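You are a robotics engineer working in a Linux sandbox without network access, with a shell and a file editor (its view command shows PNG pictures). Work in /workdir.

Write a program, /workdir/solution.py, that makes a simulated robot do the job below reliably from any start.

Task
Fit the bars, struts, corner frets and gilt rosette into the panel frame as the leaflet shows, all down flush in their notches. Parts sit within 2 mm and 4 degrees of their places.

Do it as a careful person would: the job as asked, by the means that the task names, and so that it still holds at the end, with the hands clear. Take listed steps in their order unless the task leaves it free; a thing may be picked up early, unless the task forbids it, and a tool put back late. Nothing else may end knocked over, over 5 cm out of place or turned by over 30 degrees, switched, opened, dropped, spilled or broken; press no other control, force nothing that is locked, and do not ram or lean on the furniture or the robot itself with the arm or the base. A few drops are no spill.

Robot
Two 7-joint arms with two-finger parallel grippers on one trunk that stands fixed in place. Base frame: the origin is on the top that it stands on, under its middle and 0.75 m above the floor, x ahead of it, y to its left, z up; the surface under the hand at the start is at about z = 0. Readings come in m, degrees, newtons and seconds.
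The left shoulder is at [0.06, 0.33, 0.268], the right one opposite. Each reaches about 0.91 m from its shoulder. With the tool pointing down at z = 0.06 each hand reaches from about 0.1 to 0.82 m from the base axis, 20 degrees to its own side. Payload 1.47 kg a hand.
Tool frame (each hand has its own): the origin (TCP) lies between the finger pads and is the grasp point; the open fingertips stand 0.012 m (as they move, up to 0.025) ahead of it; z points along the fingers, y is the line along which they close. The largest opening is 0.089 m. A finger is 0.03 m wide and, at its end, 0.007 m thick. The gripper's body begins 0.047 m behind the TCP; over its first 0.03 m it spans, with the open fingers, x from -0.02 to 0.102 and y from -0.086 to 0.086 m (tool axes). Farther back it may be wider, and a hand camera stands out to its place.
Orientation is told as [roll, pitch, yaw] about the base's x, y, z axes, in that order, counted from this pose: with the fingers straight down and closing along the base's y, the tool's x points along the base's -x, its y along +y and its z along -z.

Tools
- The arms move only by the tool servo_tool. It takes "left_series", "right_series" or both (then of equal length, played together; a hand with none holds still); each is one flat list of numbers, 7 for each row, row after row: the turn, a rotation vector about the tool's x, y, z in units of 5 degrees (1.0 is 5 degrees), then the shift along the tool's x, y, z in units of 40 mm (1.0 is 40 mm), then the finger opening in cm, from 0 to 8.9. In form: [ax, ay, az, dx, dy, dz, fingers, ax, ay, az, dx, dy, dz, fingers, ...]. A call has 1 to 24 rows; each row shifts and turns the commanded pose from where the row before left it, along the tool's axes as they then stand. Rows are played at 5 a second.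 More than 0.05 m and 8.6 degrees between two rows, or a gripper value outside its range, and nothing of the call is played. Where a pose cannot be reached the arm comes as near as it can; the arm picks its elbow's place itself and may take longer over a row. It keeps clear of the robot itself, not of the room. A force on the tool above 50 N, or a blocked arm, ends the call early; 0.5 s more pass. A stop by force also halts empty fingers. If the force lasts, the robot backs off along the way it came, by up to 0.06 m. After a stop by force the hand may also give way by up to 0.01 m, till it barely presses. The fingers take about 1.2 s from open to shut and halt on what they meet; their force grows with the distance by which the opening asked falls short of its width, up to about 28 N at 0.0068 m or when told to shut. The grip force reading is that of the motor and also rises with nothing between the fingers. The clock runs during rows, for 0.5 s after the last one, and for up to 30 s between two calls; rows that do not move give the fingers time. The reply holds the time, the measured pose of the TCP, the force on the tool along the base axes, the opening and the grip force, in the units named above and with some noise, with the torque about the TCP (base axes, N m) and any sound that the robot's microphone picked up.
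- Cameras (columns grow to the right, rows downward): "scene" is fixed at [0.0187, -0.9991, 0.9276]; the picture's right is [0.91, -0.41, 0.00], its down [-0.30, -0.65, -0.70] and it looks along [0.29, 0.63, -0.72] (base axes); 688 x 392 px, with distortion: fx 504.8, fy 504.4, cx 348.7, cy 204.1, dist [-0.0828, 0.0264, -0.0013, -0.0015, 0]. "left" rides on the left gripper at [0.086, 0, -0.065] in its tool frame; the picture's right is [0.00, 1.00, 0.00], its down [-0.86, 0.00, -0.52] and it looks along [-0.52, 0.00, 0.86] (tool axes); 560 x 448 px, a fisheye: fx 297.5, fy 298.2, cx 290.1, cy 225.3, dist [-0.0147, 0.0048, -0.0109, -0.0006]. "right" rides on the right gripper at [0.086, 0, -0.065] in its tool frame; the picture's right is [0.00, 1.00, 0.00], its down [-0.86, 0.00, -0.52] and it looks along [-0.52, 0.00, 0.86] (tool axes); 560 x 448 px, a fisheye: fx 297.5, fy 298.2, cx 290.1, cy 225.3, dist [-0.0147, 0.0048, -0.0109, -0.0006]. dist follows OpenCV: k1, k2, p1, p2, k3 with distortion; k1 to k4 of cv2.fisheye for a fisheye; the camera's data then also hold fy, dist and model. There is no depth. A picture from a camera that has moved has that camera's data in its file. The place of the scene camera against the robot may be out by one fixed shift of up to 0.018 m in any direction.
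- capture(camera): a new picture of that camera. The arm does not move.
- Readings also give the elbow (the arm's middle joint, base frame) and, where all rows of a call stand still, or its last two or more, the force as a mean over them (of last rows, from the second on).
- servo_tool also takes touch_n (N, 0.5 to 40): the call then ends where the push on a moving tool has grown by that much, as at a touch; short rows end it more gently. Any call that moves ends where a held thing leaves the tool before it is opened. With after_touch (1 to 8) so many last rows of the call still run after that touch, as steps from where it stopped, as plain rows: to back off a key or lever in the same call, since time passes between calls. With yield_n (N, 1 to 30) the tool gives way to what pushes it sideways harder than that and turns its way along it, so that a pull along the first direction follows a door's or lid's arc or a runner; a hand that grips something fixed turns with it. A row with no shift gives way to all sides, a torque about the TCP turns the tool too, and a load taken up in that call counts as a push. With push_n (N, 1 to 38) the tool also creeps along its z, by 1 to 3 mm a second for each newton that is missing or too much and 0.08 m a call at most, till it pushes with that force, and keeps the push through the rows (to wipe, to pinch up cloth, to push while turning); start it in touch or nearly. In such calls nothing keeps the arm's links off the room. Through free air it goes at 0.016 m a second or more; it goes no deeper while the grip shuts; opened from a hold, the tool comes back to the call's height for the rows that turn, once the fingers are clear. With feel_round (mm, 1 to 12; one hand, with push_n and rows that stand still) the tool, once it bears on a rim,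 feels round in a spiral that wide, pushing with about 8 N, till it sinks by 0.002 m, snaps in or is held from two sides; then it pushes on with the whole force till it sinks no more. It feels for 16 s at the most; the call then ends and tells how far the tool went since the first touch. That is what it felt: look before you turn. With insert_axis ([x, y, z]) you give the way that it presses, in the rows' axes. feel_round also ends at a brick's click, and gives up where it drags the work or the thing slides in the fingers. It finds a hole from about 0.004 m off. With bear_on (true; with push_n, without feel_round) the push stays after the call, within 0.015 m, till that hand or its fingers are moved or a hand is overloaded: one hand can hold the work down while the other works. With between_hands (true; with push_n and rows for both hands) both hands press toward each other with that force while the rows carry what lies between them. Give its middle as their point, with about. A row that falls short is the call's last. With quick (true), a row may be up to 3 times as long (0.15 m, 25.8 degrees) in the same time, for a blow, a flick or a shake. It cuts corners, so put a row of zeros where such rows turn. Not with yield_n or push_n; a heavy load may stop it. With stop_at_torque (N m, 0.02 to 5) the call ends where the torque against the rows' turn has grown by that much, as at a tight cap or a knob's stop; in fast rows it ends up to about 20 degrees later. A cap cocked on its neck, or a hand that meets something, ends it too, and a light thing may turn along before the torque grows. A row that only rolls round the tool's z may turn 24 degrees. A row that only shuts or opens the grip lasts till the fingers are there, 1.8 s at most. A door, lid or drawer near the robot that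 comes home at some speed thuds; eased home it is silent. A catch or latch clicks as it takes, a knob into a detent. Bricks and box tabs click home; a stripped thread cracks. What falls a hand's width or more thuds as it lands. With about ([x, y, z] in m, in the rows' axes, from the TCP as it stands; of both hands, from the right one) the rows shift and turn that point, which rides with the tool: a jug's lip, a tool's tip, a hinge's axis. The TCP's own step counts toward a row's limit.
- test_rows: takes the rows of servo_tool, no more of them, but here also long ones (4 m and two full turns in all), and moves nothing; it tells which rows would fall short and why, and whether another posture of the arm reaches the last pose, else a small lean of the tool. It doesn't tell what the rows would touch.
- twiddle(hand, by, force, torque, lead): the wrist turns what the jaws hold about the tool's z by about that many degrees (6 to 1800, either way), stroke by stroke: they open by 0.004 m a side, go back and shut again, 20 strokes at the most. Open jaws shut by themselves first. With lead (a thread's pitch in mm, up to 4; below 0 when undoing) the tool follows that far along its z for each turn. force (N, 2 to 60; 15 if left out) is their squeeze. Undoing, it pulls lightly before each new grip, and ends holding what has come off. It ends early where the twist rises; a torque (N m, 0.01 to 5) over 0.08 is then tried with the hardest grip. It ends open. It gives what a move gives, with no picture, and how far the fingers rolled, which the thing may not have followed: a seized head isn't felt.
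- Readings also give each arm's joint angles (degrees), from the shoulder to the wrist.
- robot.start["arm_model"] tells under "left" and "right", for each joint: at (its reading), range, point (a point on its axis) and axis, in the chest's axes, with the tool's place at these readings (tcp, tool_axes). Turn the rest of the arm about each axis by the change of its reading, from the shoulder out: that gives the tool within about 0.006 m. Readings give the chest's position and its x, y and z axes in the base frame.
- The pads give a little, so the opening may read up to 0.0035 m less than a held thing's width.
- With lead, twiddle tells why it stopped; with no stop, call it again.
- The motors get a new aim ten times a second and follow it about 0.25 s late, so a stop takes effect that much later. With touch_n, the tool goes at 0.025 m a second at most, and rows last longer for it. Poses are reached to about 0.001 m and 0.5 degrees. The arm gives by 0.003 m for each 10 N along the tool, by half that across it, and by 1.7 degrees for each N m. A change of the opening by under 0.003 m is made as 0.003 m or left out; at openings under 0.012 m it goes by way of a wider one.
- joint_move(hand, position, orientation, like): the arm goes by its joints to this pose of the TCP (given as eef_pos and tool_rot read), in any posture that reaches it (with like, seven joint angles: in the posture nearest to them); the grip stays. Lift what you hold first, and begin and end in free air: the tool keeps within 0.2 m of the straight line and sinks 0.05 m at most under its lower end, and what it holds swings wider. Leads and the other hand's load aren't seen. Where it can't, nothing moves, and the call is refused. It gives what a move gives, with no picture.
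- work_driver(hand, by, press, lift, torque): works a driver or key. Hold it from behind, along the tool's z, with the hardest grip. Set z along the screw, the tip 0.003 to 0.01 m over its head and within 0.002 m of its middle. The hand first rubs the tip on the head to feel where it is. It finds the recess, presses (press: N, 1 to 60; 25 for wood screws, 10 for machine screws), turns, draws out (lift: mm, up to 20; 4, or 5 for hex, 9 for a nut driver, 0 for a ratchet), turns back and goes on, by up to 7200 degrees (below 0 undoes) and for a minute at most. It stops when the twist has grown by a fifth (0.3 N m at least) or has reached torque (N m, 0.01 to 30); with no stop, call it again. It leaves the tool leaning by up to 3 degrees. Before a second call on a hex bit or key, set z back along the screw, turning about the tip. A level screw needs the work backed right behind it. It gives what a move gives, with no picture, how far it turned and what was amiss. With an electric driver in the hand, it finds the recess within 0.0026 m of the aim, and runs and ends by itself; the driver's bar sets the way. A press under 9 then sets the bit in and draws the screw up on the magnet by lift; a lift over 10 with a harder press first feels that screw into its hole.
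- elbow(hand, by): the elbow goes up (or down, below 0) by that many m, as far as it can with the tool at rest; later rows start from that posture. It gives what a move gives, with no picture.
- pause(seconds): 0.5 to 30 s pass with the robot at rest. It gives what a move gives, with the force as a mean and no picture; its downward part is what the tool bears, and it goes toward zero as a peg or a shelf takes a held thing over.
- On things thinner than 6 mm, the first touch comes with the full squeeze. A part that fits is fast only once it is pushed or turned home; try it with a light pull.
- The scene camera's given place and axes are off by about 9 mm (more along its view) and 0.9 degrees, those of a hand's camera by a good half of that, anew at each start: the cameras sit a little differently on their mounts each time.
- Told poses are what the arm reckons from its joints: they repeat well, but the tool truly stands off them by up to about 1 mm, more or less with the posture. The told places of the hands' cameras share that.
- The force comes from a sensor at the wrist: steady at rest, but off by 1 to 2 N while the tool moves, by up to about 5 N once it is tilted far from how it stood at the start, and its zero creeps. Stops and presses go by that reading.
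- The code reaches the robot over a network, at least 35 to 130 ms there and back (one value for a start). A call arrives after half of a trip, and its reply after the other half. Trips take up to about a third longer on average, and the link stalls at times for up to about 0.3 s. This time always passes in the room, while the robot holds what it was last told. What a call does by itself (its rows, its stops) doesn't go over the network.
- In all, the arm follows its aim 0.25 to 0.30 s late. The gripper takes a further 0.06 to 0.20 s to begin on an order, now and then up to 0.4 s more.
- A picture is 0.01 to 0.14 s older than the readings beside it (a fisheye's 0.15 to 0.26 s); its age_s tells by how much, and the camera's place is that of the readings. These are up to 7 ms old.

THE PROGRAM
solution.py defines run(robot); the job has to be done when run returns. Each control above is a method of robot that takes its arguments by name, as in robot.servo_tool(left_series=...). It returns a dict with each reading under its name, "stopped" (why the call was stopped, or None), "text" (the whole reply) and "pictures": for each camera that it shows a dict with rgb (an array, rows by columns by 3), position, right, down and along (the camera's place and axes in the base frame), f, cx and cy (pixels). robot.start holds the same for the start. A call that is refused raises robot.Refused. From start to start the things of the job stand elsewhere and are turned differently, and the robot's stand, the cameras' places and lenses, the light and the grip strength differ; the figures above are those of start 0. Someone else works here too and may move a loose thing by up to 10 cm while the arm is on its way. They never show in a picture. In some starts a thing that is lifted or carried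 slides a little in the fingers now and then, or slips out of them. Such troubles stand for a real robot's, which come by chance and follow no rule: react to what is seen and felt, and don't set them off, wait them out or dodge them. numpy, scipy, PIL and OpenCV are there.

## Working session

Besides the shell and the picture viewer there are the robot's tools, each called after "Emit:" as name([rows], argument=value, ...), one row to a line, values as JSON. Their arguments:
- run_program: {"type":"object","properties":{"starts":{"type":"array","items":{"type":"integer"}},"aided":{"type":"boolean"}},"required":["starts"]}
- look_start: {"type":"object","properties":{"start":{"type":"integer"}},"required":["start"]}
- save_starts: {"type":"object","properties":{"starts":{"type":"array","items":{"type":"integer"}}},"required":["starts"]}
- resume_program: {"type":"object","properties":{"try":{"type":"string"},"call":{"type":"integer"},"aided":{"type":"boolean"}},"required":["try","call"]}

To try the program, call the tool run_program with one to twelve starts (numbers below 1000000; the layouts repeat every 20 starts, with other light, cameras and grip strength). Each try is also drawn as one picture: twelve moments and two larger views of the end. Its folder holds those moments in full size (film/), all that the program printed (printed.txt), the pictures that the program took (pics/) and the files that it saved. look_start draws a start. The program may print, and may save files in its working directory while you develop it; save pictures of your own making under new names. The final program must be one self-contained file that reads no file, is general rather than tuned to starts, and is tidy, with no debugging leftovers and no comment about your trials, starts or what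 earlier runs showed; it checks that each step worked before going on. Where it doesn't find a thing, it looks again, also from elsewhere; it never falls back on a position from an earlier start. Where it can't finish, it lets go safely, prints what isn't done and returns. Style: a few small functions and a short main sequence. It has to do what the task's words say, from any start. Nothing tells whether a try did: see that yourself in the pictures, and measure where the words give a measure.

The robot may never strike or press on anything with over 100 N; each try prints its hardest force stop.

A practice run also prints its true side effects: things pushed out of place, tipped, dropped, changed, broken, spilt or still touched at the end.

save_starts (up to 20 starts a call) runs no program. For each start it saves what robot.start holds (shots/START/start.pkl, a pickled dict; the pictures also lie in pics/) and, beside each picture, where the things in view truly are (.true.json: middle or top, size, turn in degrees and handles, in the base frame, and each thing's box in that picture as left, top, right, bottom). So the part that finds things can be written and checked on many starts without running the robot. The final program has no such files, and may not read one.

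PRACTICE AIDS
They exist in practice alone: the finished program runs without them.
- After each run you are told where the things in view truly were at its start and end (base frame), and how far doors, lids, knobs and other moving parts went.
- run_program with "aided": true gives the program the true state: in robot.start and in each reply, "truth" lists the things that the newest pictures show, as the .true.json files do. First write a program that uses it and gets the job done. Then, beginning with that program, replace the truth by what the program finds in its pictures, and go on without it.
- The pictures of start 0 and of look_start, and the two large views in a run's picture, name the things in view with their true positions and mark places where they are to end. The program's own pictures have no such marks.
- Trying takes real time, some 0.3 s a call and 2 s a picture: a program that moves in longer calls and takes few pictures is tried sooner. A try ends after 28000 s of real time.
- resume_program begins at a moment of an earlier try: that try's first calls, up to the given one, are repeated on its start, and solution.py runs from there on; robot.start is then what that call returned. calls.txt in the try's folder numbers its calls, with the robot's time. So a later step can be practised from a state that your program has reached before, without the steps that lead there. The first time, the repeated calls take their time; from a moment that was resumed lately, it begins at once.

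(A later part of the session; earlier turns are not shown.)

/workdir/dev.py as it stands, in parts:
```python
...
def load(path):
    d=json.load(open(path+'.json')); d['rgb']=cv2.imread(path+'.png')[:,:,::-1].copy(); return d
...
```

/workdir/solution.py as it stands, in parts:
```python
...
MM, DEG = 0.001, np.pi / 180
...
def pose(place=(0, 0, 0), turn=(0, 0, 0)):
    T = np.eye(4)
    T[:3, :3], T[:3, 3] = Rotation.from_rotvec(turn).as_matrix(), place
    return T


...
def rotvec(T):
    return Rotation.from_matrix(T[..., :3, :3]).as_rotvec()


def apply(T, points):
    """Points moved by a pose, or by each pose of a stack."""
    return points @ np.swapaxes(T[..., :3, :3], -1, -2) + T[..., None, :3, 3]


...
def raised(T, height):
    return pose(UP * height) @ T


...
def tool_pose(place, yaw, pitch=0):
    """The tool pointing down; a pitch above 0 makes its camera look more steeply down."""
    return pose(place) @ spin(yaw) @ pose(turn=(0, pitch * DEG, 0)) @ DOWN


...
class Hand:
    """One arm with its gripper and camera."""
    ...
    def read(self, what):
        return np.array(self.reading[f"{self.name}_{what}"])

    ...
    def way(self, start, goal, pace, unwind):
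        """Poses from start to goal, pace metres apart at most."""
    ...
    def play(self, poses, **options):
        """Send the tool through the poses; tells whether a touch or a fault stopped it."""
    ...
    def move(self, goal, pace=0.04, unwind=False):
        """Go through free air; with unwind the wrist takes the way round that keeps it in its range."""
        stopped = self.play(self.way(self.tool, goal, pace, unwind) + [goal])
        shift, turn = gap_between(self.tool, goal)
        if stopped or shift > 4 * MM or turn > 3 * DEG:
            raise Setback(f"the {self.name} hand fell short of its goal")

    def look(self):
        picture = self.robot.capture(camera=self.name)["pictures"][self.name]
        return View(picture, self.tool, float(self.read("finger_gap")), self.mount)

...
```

```bash
cd /workdir; python3 - <<'E'
import pickle
d=pickle.load(open('shots/0/start.pkl','rb'))
for h in ('left','right'):
    m=d['arm_model'][h]; print(m['range'], m['point'], m['tcp'])
print([k for k in d])
E
cat > src/exp2.py <<'E'


def run(robot):
    np.set_printoptions(precision=2, suppress=True, linewidth=170)
    log = open('log.txt', 'w')
    h = Hand(robot, "left")
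    def show(tag, goal):
        T = h.tool
        print(tag, (T[:3, 3] - goal[:3, 3]) * 1e3, rotvec(T @ inv(goal)) / DEG, h.read('ft_force'), h.read('ft_torque'), h.read('finger_gap'), h.reading['clock'], file=log)
    def cam(goal):
        v = h.look()
        C = v.told @ inv(pose((0.086, 0, -0.065)))
        print('  cam', (v.told[:3, 3] - apply(goal, np.array([[0.0863, 0, -0.065]]))[0]) * 1e3, v.lens.get('age_s'), file=log)
    def still(n=1):
        h.reading = robot.servo_tool(left_series=[0, 0, 0, 0, 0, 0, h.opening * 100] * n)
    for goal in (tool_pose((0.4, 0.2, 0.12), 180), tool_pose((0.35, 0.0, 0.1), 100), tool_pose((0.42, 0.05, 0.1), 240, 10)):
        h.move(goal, unwind=True); show('move', goal); cam(goal)
        for k in range(2):
            h.reading = robot.pause(seconds=0.5); show('pause', goal)
        cam(goal)
        for k in range(3):
            still(); show('still', goal)
        for k in range(3):
            h.play([goal]); show('again', goal)
        g2 = pose((0.0005, 0, 0)) @ goal
        h.play([g2]); show('+0.5x', goal)
        g2 = pose((0.001, 0, 0)) @ goal
        h.play([g2]); show('+1.0x', goal)
        h.play([raised(goal, -0.002 * k) for k in range(1, 11)], touch_n=2); show('down20', goal)
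        h.reading = robot.pause(seconds=0.5); show('pause', goal)
    print(h.reading['text'], file=log)
    for o in (0.024, 0.018, 0.0, 0.018, 0.022):
        h.opening = o; still(); show(f'open{o}', goal)
        h.reading = robot.pause(seconds=0.5); show('pause', goal)
E
cat src/[a-d]_*.py src/exp2.py > solution.py
```

```text
[[-175.0, 175.0], [-116.0, 118.0], [-175.0, 175.0], [-3.0, 181.0], [-175.0, 175.0], [-95.0, 178.0], [-175.0, 175.0]] [[0.06, 0.33, 0.0], [0.06, 0.33, 0.0], [0.1212, 0.2923, 0.2841], [0.1579, 0.2569, 0.2715], [0.4074, 0.0177, 0.2097], [0.4074, 0.0177, 0.2097], [0.4616, -0.0356, 0.1127]] [0.4616, -0.0356, -0.0371]
[[-175.0, 175.0], [-116.0, 118.0], [-175.0, 175.0], [-3.0, 181.0], [-175.0, 175.0], [-95.0, 178.0], [-175.0, 175.0]] [[0.06, -0.33, 0.0], [0.06, -0.33, 0.0], [0.0171, -0.2307, 0.2723], [0.0618, -0.2535, 0.2877], [0.3597, -0.4384, 0.2682], [0.3597, -0.4384, 0.2682], [0.422, -0.4818, 0.1711]] [0.4217, -0.4819, 0.0213]
['stopped', 'text', 'clock', 'left_eef_pos', 'left_tool_rot', 'left_ft_force', 'left_ft_torque', 'left_finger_gap', 'left_finger_force', 'left_joint angles', 'left_elbow', 'right_eef_pos', 'right_tool_rot', 'right_ft_force', 'right_ft_torque', 'right_finger_gap', 'right_finger_force', 'right_joint angles', 'right_elbow', 'chest position', 'chest axes', 'pictures', 'arm_model']
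```

Emit:
run_program(starts=[4])

```text
start 4: the program ran to its end; ended at 64 s after 55 calls; force stops 0; side effects: none; picture: runs/006_start4/film.png
truly, at the start (base frame, m): notched bar middle [0.398, 0.159, 0.021], turned 0.0 degrees; notched bar middle [0.398, 0.259, 0.021], turned 1.0 degrees; bridging bar middle [0.388, 0.209, 0.021], turned -1.0 degrees; bridging bar middle [0.408, 0.309, 0.021], turned 0.0 degrees; short strut middle [0.493, -0.206, 0.021], turned 2.0 degrees; short strut middle [0.486, -0.263, 0.021], turned 171.0 degrees; short strut middle [0.533, -0.39, 0.021], turned 144.0 degrees; short strut middle [0.499, -0.323, 0.021], turned -38.0 degrees; corner fret middle [0.221, -0.267, 0.021], turned 179.0 degrees; corner fret middle [0.388, -0.296, 0.021], turned 180.0 degrees; corner fret middle [0.388, -0.371, 0.021], turned 0.0 degrees; corner fret middle [0.376, -0.216, 0.021], turned -41.0 degrees; gilt rosette middle [0.267, -0.397, 0.028], turned 137.0 degrees; paper cup middle [0.29, -0.57, 0.075], turned -105.0 degrees; sip flap middle [0.388, -0.588, 0.018], turned to 0.0 degrees (shut 0.0, open 184.0); cup lid middle [0.415, -0.595, 0.009], turned -105.0 degrees
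truly, at the end (base frame, m): notched bar middle [0.398, 0.159, 0.021], turned 0.0 degrees; notched bar middle [0.398, 0.259, 0.021], turned 1.0 degrees; bridging bar middle [0.388, 0.209, 0.021], turned -1.0 degrees; bridging bar middle [0.408, 0.309, 0.021], turned 0.0 degrees; short strut middle [0.493, -0.206, 0.021], turned 2.0 degrees; short strut middle [0.486, -0.263, 0.021], turned 171.0 degrees; short strut middle [0.533, -0.39, 0.021], turned 144.0 degrees; short strut middle [0.499, -0.323, 0.021], turned -38.0 degrees; corner fret middle [0.221, -0.267, 0.021], turned 179.0 degrees; corner fret middle [0.388, -0.296, 0.021], turned 180.0 degrees; corner fret middle [0.388, -0.371, 0.021], turned 0.0 degrees; corner fret middle [0.376, -0.216, 0.021], turned -41.0 degrees; gilt rosette middle [0.267, -0.397, 0.028], turned 137.0 degrees; panel frame middle [0.388, -0.026, 0.023], turned -90.0 degrees; green work board middle [0.388, -0.026, 0.006], turned -90.0 degrees; lattice panel leaflet middle [0.672, -0.016, 0.133], turned -93.0 degrees
truly, parts that move: sip flap turns from 0 (shut) to 184 (open) degrees: 0 at the start, 0 to 0 on the way, 0 at the end
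```

```bash
cd /workdir; cat runs/006_start4/log.txt
```

```text
move [0.2 0.2 1.1] [-0.1  0.3 -0.3] [ 0.3 -0.2  0.1] [0.03 0.03 0.  ] 0.0888 5.4
  cam [0.4 0.4 0.1] 0.173
pause [0.  0.3 0.9] [-0.1  0.3 -0.3] [ 0.2 -0.1  0.1] [0.   0.02 0.  ] 0.0888 6.6
pause [0.  0.3 0.9] [-0.1  0.3 -0.3] [ 0.2 -0.1  0.1] [0.   0.03 0.  ] 0.0888 7.7
  cam [0.3 0.4 0. ] 0.189
still [0.  0.3 0.9] [-0.1  0.3 -0.3] [ 0.2 -0.3  0.1] [0.03 0.03 0.  ] 0.0888 8.6
still [0.  0.3 0.9] [-0.1  0.3 -0.3] [ 0.2 -0.1  0.2] [0.01 0.02 0.  ] 0.0888 9.5
still [0.  0.3 0.9] [-0.1  0.3 -0.3] [ 0.2 -0.1  0.1] [0.02 0.03 0.  ] 0.0888 10.3
again [-0.2  0.3 -0.3] [ 0.1 -0.4  0.1] [0.1 0.1 0. ] [-0.02  0.01  0.  ] 0.0888 11.2
again [-0.1  0.4 -0.4] [-0.2  0.3  0.2] [ 0.  -0.2  0.1] [0.02 0.01 0.  ] 0.0888 12.0
again [ 0.4 -1.4  0.6] [0.3 0.1 0.1] [ 0.  -0.1  0. ] [0.01 0.01 0.01] 0.0888 12.8
+0.5x [ 0.2  1.3 -0.4] [ 0.1 -0.3 -0.3] [ 0.2 -0.1  0.1] [0.02 0.03 0.  ] 0.0888 13.7
+1.0x [ 0.9 -0.1  0.5] [-0.4 -0.1  0.2] [ 0.1  0.  -0.2] [ 0.01  0.01 -0.01] 0.0888 14.5
down20 [  0.6  -0.9 -20.3] [0.3 0.2 0.2] [ 0.1 -0.1  0.2] [0.01 0.02 0.01] 0.0888 17.1
pause [  0.7  -0.9 -20. ] [0.3 0.1 0.2] [ 0.2 -0.1  0.2] [0.01 0.03 0.  ] 0.0888 18.2
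move [-1.5  1.1  0.1] [ 0.18  0.13 -0.1 ] [0.2 0.2 0. ] [-0.03  0.03  0.  ] 0.0888 21.3
  cam [-1.89  0.99 -0.7 ] 0.186
pause [-1.5  1.3  0.1] [0.18 0.13 0.  ] [0.2 0.1 0. ] [-0.01  0.03  0.  ] 0.0888 22.5
pause [-1.5  1.3  0.1] [0.18 0.13 0.  ] [0.2 0.1 0.1] [-0.02  0.03  0.01] 0.0888 23.6
  cam [-1.79  1.19 -0.7 ] 0.188
still [-1.5  1.3  0.1] [0.18 0.13 0.  ] [0.3 0.  0.1] [-0.01  0.04  0.  ] 0.0888 24.5
still [-1.5  1.3  0.1] [0.18 0.13 0.  ] [0.2 0.  0.1] [0.   0.04 0.  ] 0.0888 25.3
still [-1.5  1.3  0.1] [0.18 0.13 0.  ] [0.2 0.  0.1] [-0.01  0.04  0.  ] 0.0888 26.2
again [-0.2 -0.4  0.3] [-0.2  -0.03 -0.3 ] [0.2 0.  0.1] [-0.01  0.03  0.  ] 0.0888 27.1
again [0.2 0.7 0. ] [-0.21  0.06  0.2 ] [ 0.1 -0.1  0.1] [0.01 0.01 0.01] 0.0888 27.9
again [-0.3 -0.6  0.2] [ 0.25 -0.26 -0.3 ] [ 0.1 -0.1  0.1] [0.   0.01 0.  ] 0.0888 28.8
+0.5x [ 1.1  0.2 -0.2] [-0.21  0.06  0.2 ] [ 0.1 -0.2  0. ] [0.02 0.01 0.  ] 0.0888 29.6
+1.0x [ 1.1  0.1 -0.1] [-0.2  -0.04  0.2 ] [ 0.  -0.2  0.1] [0.02 0.   0.  ] 0.0888 30.4
down20 [  0.   -0.6 -20.1] [ 0.46  0.28 -0.3 ] [ 0.  -0.1  0.2] [ 0.01 -0.01  0.  ] 0.0888 33.0
pause [ -0.1  -0.5 -20.2] [ 0.48  0.18 -0.3 ] [0.1 0.1 0.3] [-0.03  0.02  0.  ] 0.0888 34.1
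move [-0.4  0.6  0.1] [-0.26  0.15  0.  ] [ 0.1 -0.2 -0.1] [0.03 0.   0.  ] 0.0888 38.8
  cam [-0.35  1.47 -0.8 ] 0.181
pause [-0.4  0.5  0.1] [-0.26  0.15 -0.1 ] [ 0.3 -0.2  0. ] [0.03 0.03 0.01] 0.0888 39.9
pause [-0.4  0.5  0.1] [-0.26  0.15 -0.1 ] [ 0.3 -0.2  0. ] [0.04 0.02 0.01] 0.0888 41.0
  cam [-0.35  1.37 -0.7 ] 0.177
still [-0.4  0.6  0.1] [-0.26  0.15 -0.1 ] [ 0.2 -0.1 -0.1] [0.02 0.01 0.01] 0.0888 42.0
still [-0.4  0.6  0.1] [-0.26  0.15 -0.1 ] [ 0.2 -0.2 -0.1] [0.03 0.02 0.01] 0.0888 42.8
still [-0.4  0.6  0.1] [-0.26  0.15 -0.1 ] [ 0.2 -0.2  0. ] [0.03 0.02 0.01] 0.0888 43.6
again [0.5 0.2 0.1] [ 0.26 -0.15  0.4 ] [ 0.3 -0.2  0. ] [0.04 0.03 0.01] 0.0888 44.4
again [ 0.2 -0.6  0.1] [-0.26  0.15 -0.1 ] [ 0.2 -0.1  0. ] [0.02 0.03 0.01] 0.0888 45.3
again [-0.4  0.3  0. ] [ 0.26 -0.15 -0.1 ] [ 0.2 -0.2  0. ] [0.04 0.03 0.01] 0.0888 46.1
+0.5x [ 0.5 -0.2  0. ] [-0.26  0.15 -0.1 ] [ 0.1 -0.1 -0.1] [0.03 0.   0.01] 0.0888 46.9
+1.0x [ 0.9  0.7 -0.4] [ 0.26 -0.15 -0.1 ] [ 0.2 -0.1 -0.2] [0.01 0.01 0.01] 0.0888 47.8
down20 [  0.6   0.6 -20.1] [-0.17  0.1   0.4 ] [ 0.2 -0.2  0.1] [0.04 0.02 0.02] 0.0888 50.4
pause [  0.1   0.2 -20. ] [-0.17  0.1   0.4 ] [ 0.3 -0.1  0.1] [0.01 0.04 0.02] 0.0888 51.5
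clock: 51.5
left_eef_pos: [0.4201, 0.0502, 0.08]
left_tool_rot: [0.0, 9.8, -119.6]
left_ft_force: [0.3, -0.1, 0.1]
left_mean force: [0.17, -0.04, 0.07]
left_ft_torque: [0.01, 0.04, 0.02]
left_finger_gap: 0.0888
left_finger_force: 0.1
left_joint angles: [35.7, 12.0, 5.6, 128.6, -16.0, 42.5, 113.7]
left_elbow: [0.1478, 0.2601, 0.5441]
right_eef_pos: [0.4538, -0.4212, 0.2575]
right_tool_rot: [-0.1, 0.0, -0.1]
right_ft_force: [0.1, -0.1, 0.0]
right_mean force: [0.04, -0.08, 0.02]
right_ft_torque: [0.01, 0.02, 0.01]
right_finger_gap: 0.0888
right_finger_force: 0.0
right_joint angles: [-69.8, -22.4, 50.0, 125.7, 18.0, 70.0, 151.7]
right_elbow: [0.0699, -0.2409, 0.5521]
chest position: [0.0001, 0.0001, 0.2679]
chest axes: [[1.0, 0.0, 0.0], [0.0, 1.0, 0.0], [0.0, 0.0, 1.0]]
open0.024 [  0.2   0.2 -20. ] [-0.17  0.1   0.4 ] [ 0.1 -0.1  0.1] [0.01 0.01 0.01] 0.0238 53.3
pause [  0.1   0.2 -20. ] [-0.17  0.1   0.4 ] [0.1 0.1 0. ] [0.   0.01 0.02] 0.0238 54.4
open0.018 [  0.1   0.2 -20. ] [-0.17  0.1   0.4 ] [0.3 0.1 0. ] [-0.01  0.04  0.02] 0.0175 55.4
pause [  0.1   0.2 -20. ] [-0.17  0.1   0.4 ] [0.1 0.  0.1] [0.   0.01 0.02] 0.0175 56.5
open0.0 [  0.2   0.2 -20. ] [-0.17  0.1   0.4 ] [0.2 0.  0. ] [0.01 0.03 0.01] 0.0 57.8
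pause [  0.1   0.2 -20. ] [-0.17  0.1   0.4 ] [0.2 0.  0.1] [0.   0.02 0.02] 0.0 58.8
open0.018 [  0.1   0.2 -20. ] [-0.17  0.1   0.4 ] [ 0.2  0.  -0.1] [0.01 0.02 0.02] 0.0182 60.1
pause [  0.1   0.2 -20. ] [-0.17  0.1   0.4 ] [0.1 0.1 0. ] [-0.01  0.01  0.01] 0.0182 61.2
open0.022 [  0.1   0.2 -20. ] [-0.17  0.1   0.4 ] [0.2 0.  0. ] [0.01 0.03 0.02] 0.0221 62.5
pause [  0.1   0.2 -20. ] [-0.17  0.1   0.4 ] [0.2 0.  0. ] [0.01 0.02 0.02] 0.0221 63.6
```

```bash
cd /workdir; cat > src/exp2.py <<'E'


def run(robot):
    np.set_printoptions(precision=2, suppress=True, linewidth=170)
    log = open('log.txt', 'w')
    h = Hand(robot, "left")
    aim = [h.tool]
    def go(tag, goal, pace=0.04, extra=1, **kw):
        poses = h.way(aim[0], goal, pace, False) + [goal] * extra
        for first in range(0, len(poses), 24):
            rows = []
            for after in poses[first:first + 24]:
                step = inv(aim[0]) @ after
                rows += [*(rotvec(step) / (5 * DEG)), *(step[:3, 3] / 0.04), h.opening * 100]
                aim[0] = after
            h.reading = robot.servo_tool(left_series=[float(x) for x in rows], **kw)
        T = h.tool
        print(tag.ljust(8), (T[:3, 3] - goal[:3, 3]) * 1e3, rotvec(T @ inv(goal)) / DEG, h.read('joint angles'), h.reading['clock'], file=log)
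    for goal in (tool_pose((0.4, 0.2, 0.12), 90), tool_pose((0.35, 0.0, 0.1), 180)):
        go('move', goal)
        for d in (0.3, 0.6, 0.9, 1.2, 1.5, 1.2, 0.9, 0.6, 0.3, 0, 3, 0, -3, 0):
            go(f'x{d}', pose((d * MM, 0, 0)) @ goal)
        for d in (0.5, 1, 0.5, 0, 3, 0):
            go(f'y{d}', pose((0, d * MM, 0)) @ goal)
        for d in (-5, -10, -15, 0):
            go(f'z{d}', raised(goal, d * MM), pace=0.002, touch_n=2)
        go('z-15', raised(goal, -15 * MM), pace=0.002, touch_n=2)
        go('z0', goal)
        go('z-15', raised(goal, -15 * MM), pace=0.001)
        go('z0', goal)
        go('z-15', raised(goal, -15 * MM))
E
cat src/[a-d]_*.py src/exp2.py > solution.py
```

```text
(no output)
```

Emit:
run_program(starts=[4])

```text
start 4: the program ran to its end; ended at 80 s after 60 calls; force stops 0; side effects: none; picture: runs/007_start4/film.png
truly, at the start (base frame, m): notched bar middle [0.398, 0.159, 0.021], turned 0.0 degrees; notched bar middle [0.398, 0.259, 0.021], turned 1.0 degrees; bridging bar middle [0.388, 0.209, 0.021], turned -1.0 degrees; bridging bar middle [0.408, 0.309, 0.021], turned 0.0 degrees; short strut middle [0.493, -0.206, 0.021], turned 2.0 degrees; short strut middle [0.486, -0.263, 0.021], turned 171.0 degrees; short strut middle [0.533, -0.39, 0.021], turned 144.0 degrees; short strut middle [0.499, -0.323, 0.021], turned -38.0 degrees; corner fret middle [0.221, -0.267, 0.021], turned 179.0 degrees; corner fret middle [0.388, -0.296, 0.021], turned 180.0 degrees; corner fret middle [0.388, -0.371, 0.021], turned 0.0 degrees; corner fret middle [0.376, -0.216, 0.021], turned -41.0 degrees; gilt rosette middle [0.267, -0.397, 0.028], turned 137.0 degrees; paper cup middle [0.29, -0.57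, 0.075], turned -105.0 degrees; sip flap middle [0.388, -0.588, 0.018], turned to 0.0 degrees (shut 0.0, open 184.0); cup lid middle [0.415, -0.595, 0.009], turned -105.0 degrees
truly, at the end (base frame, m): notched bar middle [0.398, 0.159, 0.021], turned 0.0 degrees; notched bar middle [0.398, 0.259, 0.021], turned 1.0 degrees; bridging bar middle [0.388, 0.209, 0.021], turned -1.0 degrees; bridging bar middle [0.408, 0.309, 0.021], turned 0.0 degrees; short strut middle [0.493, -0.206, 0.021], turned 2.0 degrees; short strut middle [0.486, -0.263, 0.021], turned 171.0 degrees; short strut middle [0.533, -0.39, 0.021], turned 144.0 degrees; short strut middle [0.499, -0.323, 0.021], turned -38.0 degrees; corner fret middle [0.221, -0.267, 0.021], turned 179.0 degrees; corner fret middle [0.388, -0.296, 0.021], turned 180.0 degrees; corner fret middle [0.388, -0.371, 0.021], turned 0.0 degrees; corner fret middle [0.376, -0.216, 0.021], turned -41.0 degrees; gilt rosette middle [0.267, -0.397, 0.028], turned 137.0 degrees; panel frame middle [0.388, -0.026, 0.023], turned -90.0 degrees; green work board middle [0.388, -0.026, 0.006], turned -90.0 degrees; paper cup middle [0.29, -0.57, 0.075], turned -105.0 degrees
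truly, parts that move: sip flap turns from 0 (shut) to 184 (open) degrees: 0 at the start, 0 to 0 on the way, 0 at the end
```

```bash
cd /workdir; cat runs/007_start4/log.txt
```

```text
move     [0.3 0.5 0.1] [-0.1  0.1 -0.1] [ 21.6 -10.3  -0.8 147.5  -0.1  42.9 -69.2] 3.2
x0.3     [-0.   0.3  0.4] [ 0.   0.1 -0.2] [ 21.7 -10.3  -0.8 147.5  -0.1  42.9 -69.3] 4.2
x0.6     [-0.4  0.3  0.4] [ 0.   0.1 -0.2] [ 21.7 -10.3  -0.8 147.5  -0.1  42.9 -69.3] 5.3
x0.9     [ 0.4 -0.3  0.1] [ 0.   0.1 -0.2] [ 21.7 -10.1  -0.8 147.3  -0.1  42.9 -69.3] 6.3
x1.2     [ 0.  -0.3  0.1] [ 0.   0.1 -0.2] [ 21.7 -10.1  -0.8 147.3  -0.1  42.9 -69.3] 7.3
x1.5     [-0.3 -0.3  0.1] [ 0.   0.1 -0.2] [ 21.7 -10.1  -0.8 147.3  -0.1  42.9 -69.3] 8.4
x1.2     [ 0.  -0.3  0.1] [ 0.   0.1 -0.2] [ 21.7 -10.1  -0.8 147.3  -0.1  42.9 -69.3] 9.4
x0.9     [ 0.3 -0.3  0.1] [ 0.   0.1 -0.2] [ 21.7 -10.1  -0.8 147.3  -0.1  42.9 -69.3] 10.4
x0.6     [ 0.6 -0.3  0.1] [ 0.   0.1 -0.2] [ 21.7 -10.1  -0.8 147.3  -0.1  42.9 -69.3] 11.5
x0.3     [-0.   0.3  0. ] [ 0.   0.1 -0.2] [ 21.7 -10.3  -0.8 147.5  -0.1  42.9 -69.3] 12.5
x0       [0.3 0.3 0. ] [ 0.   0.1 -0.2] [ 21.7 -10.3  -0.8 147.5  -0.1  42.9 -69.3] 13.5
x3       [0.6 0.  0.2] [-0.1  0.1 -0.2] [ 21.6  -9.8  -0.9 147.   -0.1  42.9 -69.4] 14.6
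x0       [0.2 0.2 0.1] [ 0.   0.1 -0.2] [ 21.7 -10.3  -0.8 147.6  -0.1  42.9 -69.3] 15.6
x-3      [ 0.3 -0.8  0. ] [ 0.   0.1 -0.2] [ 21.8 -10.8  -0.6 148.1  -0.1  42.8 -69. ] 16.6
x0       [ 0.4 -0.5 -0.2] [ 0.   0.1 -0.2] [ 21.7 -10.2  -0.8 147.5  -0.1  42.8 -69.2] 17.7
y0.5     [-0.2  0.1 -0.5] [-0.1  0.1 -0.2] [ 21.6 -10.4  -0.9 147.7  -0.1  42.8 -69.3] 18.7
y1       [-0.2 -0.5 -0.5] [ 0.   0.1 -0.2] [ 21.6 -10.4  -0.8 147.7  -0.1  42.8 -69.3] 19.7
y0.5     [-0.2  0.  -0.5] [ 0.   0.1 -0.2] [ 21.6 -10.4  -0.8 147.7  -0.1  42.8 -69.3] 20.8
y0       [ 0.2 -0.5 -0.3] [ 0.   0.1 -0.2] [ 21.7 -10.2  -0.7 147.5  -0.1  42.8 -69.2] 21.8
y3       [-0.1 -0.2 -0.6] [-0.1  0.1 -0.2] [ 21.5 -10.6  -1.  147.8  -0.1  42.8 -69.6] 22.8
y0       [-0.2  0.  -0.2] [ 0.   0.1 -0.2] [ 21.7 -10.4  -0.8 147.7  -0.1  42.8 -69.2] 23.9
z-5      [ 0.2 -0.3  0. ] [ 0.   0.1 -0.2] [ 21.7  -9.7  -0.8 147.8  -0.1  41.9 -69.2] 25.3
z-10     [-0.4  0.2 -0.5] [ 0.   0.1 -0.2] [ 21.6  -9.   -0.8 148.3  -0.1  40.8 -69.3] 26.8
z-15     [ 0.1  0.  -0.2] [ 0.   0.1 -0.2] [ 21.6  -8.2  -0.8 148.5   0.   39.8 -69.3] 28.3
z0       [0.4 0.  0.5] [-0.1  0.1 -0.2] [ 21.6 -10.4  -0.7 147.5  -0.1  42.9 -69.2] 30.7
z-15     [ 0.3 -0.1 -0.2] [ 0.   0.1 -0.2] [ 21.6  -8.2  -0.7 148.5   0.   39.8 -69.3] 33.1
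z0       [0.  0.1 0.1] [-0.1  0.1 -0.2] [ 21.6 -10.4  -0.7 147.6  -0.1  42.8 -69.3] 34.2
z-15     [ 0.3  0.  -0.2] [ 0.   0.1 -0.2] [ 21.5  -8.2  -0.7 148.4   0.   39.8 -69.3] 38.0
z0       [ 0.4  0.1 -0.3] [-0.1  0.1 -0.2] [ 21.5 -10.3  -0.7 147.6  -0.1  42.8 -69.3] 39.0
z-15     [-0.1  0.3 -0.2] [ 0.   0.1 -0.2] [ 21.5  -8.3  -0.7 148.5   0.   39.9 -69.3] 40.1
move     [-0.1 -0.5 -0.6] [ 0.1 -0.  -0. ] [ 31.6   5.9  17.2 133.5  -2.7  41.   50.8] 43.3
x0.3     [-0.4 -0.1 -0.5] [ 0.   0.  -0.1] [ 31.6   5.8  17.2 133.5  -2.7  40.9  50.6] 44.3
x0.6     [-0.7 -0.2 -0.6] [ 0.   0.  -0.1] [ 31.6   5.8  17.2 133.5  -2.7  40.9  50.6] 45.4
x0.9     [ 0.2 -0.7  0.2] [ 0.   0.  -0.1] [ 31.6   5.9  17.2 133.3  -2.7  41.1  50.6] 46.4
x1.2     [-0.2 -0.7  0.2] [ 0.   0.  -0.1] [ 31.6   5.9  17.2 133.3  -2.7  41.1  50.6] 47.4
x1.5     [-0.2  0.5  0.2] [ 0.   0.  -0.1] [ 31.5   5.8  17.1 133.4  -2.7  41.1  50.4] 48.5
x1.2     [0.  0.4 0.2] [ 0.   0.  -0.1] [ 31.5   5.8  17.1 133.4  -2.7  41.1  50.4] 49.5
x0.9     [-0.2 -0.5  0.1] [ 0.   0.  -0.1] [ 31.6   5.9  17.2 133.3  -2.7  41.1  50.6] 50.5
x0.6     [ 0.2 -0.5  0.1] [ 0.   0.  -0.1] [ 31.6   5.9  17.2 133.3  -2.7  41.1  50.6] 51.5
x0.3     [-0.1 -0.1  0.3] [ 0.   0.  -0.1] [ 31.6   5.7  17.2 133.5  -2.7  41.1  50.6] 52.6
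x0       [ 0.2 -0.1  0.3] [ 0.   0.  -0.1] [ 31.6   5.7  17.2 133.5  -2.7  41.1  50.6] 53.6
x3       [-0.1 -0.2  0.1] [ 0.1 -0.  -0.1] [ 31.4   6.1  17.1 133.1  -2.8  41.2  50.4] 54.6
x0       [-0.1 -0.3  0.2] [ 0.   0.  -0.1] [ 31.6   5.7  17.2 133.5  -2.7  41.   50.6] 55.7
x-3      [-0.4  0.1  0.3] [ 0.   0.  -0.1] [ 31.7   5.3  17.4 134.1  -2.5  40.9  50.8] 56.7
x0       [ 0.2 -0.2  0.2] [ 0.   0.  -0.1] [ 31.6   5.8  17.2 133.4  -2.7  41.1  50.6] 57.7
y0.5     [-0.6  0.6  0.2] [ 0.   0.  -0.1] [ 31.5   5.6  17.2 133.7  -2.6  41.   50.5] 58.8
y1       [-0.6  0.   0.1] [ 0.   0.  -0.1] [ 31.5   5.6  17.2 133.7  -2.6  41.   50.5] 59.8
y0.5     [-0.6  0.5  0.2] [ 0.   0.  -0.1] [ 31.5   5.6  17.2 133.7  -2.6  41.   50.5] 60.9
y0       [-0.1 -0.4  0. ] [ 0.   0.  -0.1] [ 31.6   5.8  17.2 133.4  -2.7  41.   50.7] 61.9
y3       [0.3 0.2 0. ] [ 0.   0.  -0.1] [ 31.3   5.4  17.1 134.   -2.5  40.9  50.2] 62.9
y0       [-0.4 -0.1 -0.1] [ 0.   0.  -0.1] [ 31.6   5.8  17.2 133.5  -2.7  41.   50.7] 64.0
z-5      [ 0.  -0.1 -0.6] [ 0.1 -0.  -0.1] [ 31.6   6.5  17.2 133.7  -3.1  40.1  50.9] 65.4
z-10     [ 0.1 -0.7  0.1] [ 0.   0.  -0.1] [ 31.6   7.1  17.1 133.9  -3.4  39.4  51.1] 66.8
z-15     [-0.2  0.1 -0.5] [ 0.1 -0.  -0.1] [ 31.7   7.8  17.  134.2  -3.7  38.5  51.4] 68.2
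z0       [-0.4 -0.2 -0.1] [ 0.   0.  -0.1] [ 31.5   5.7  17.3 133.6  -2.7  41.   50.6] 70.7
z-15     [-0.1  0.2 -0.2] [ 0.1 -0.  -0.1] [ 31.6   7.7  17.1 134.2  -3.7  38.5  51.4] 73.1
z0       [ 0.1 -0.1  0.1] [-0.  -0.1 -0.1] [ 31.4   5.7  17.3 133.5  -2.7  41.   50.6] 74.1
z-15     [ 0.   0.1 -0.4] [ 0.1 -0.  -0.1] [ 31.6   7.8  17.1 134.1  -3.8  38.5  51.4] 78.0
z0       [-0.2 -0.4 -0.4] [ 0.   0.  -0.1] [ 31.4   5.8  17.4 133.6  -2.7  40.9  50.7] 79.0
z-15     [-0.2  0.  -0.6] [ 0.1 -0.  -0.1] [ 31.6   7.8  17.2 134.2  -3.8  38.5  51.4] 80.0
```

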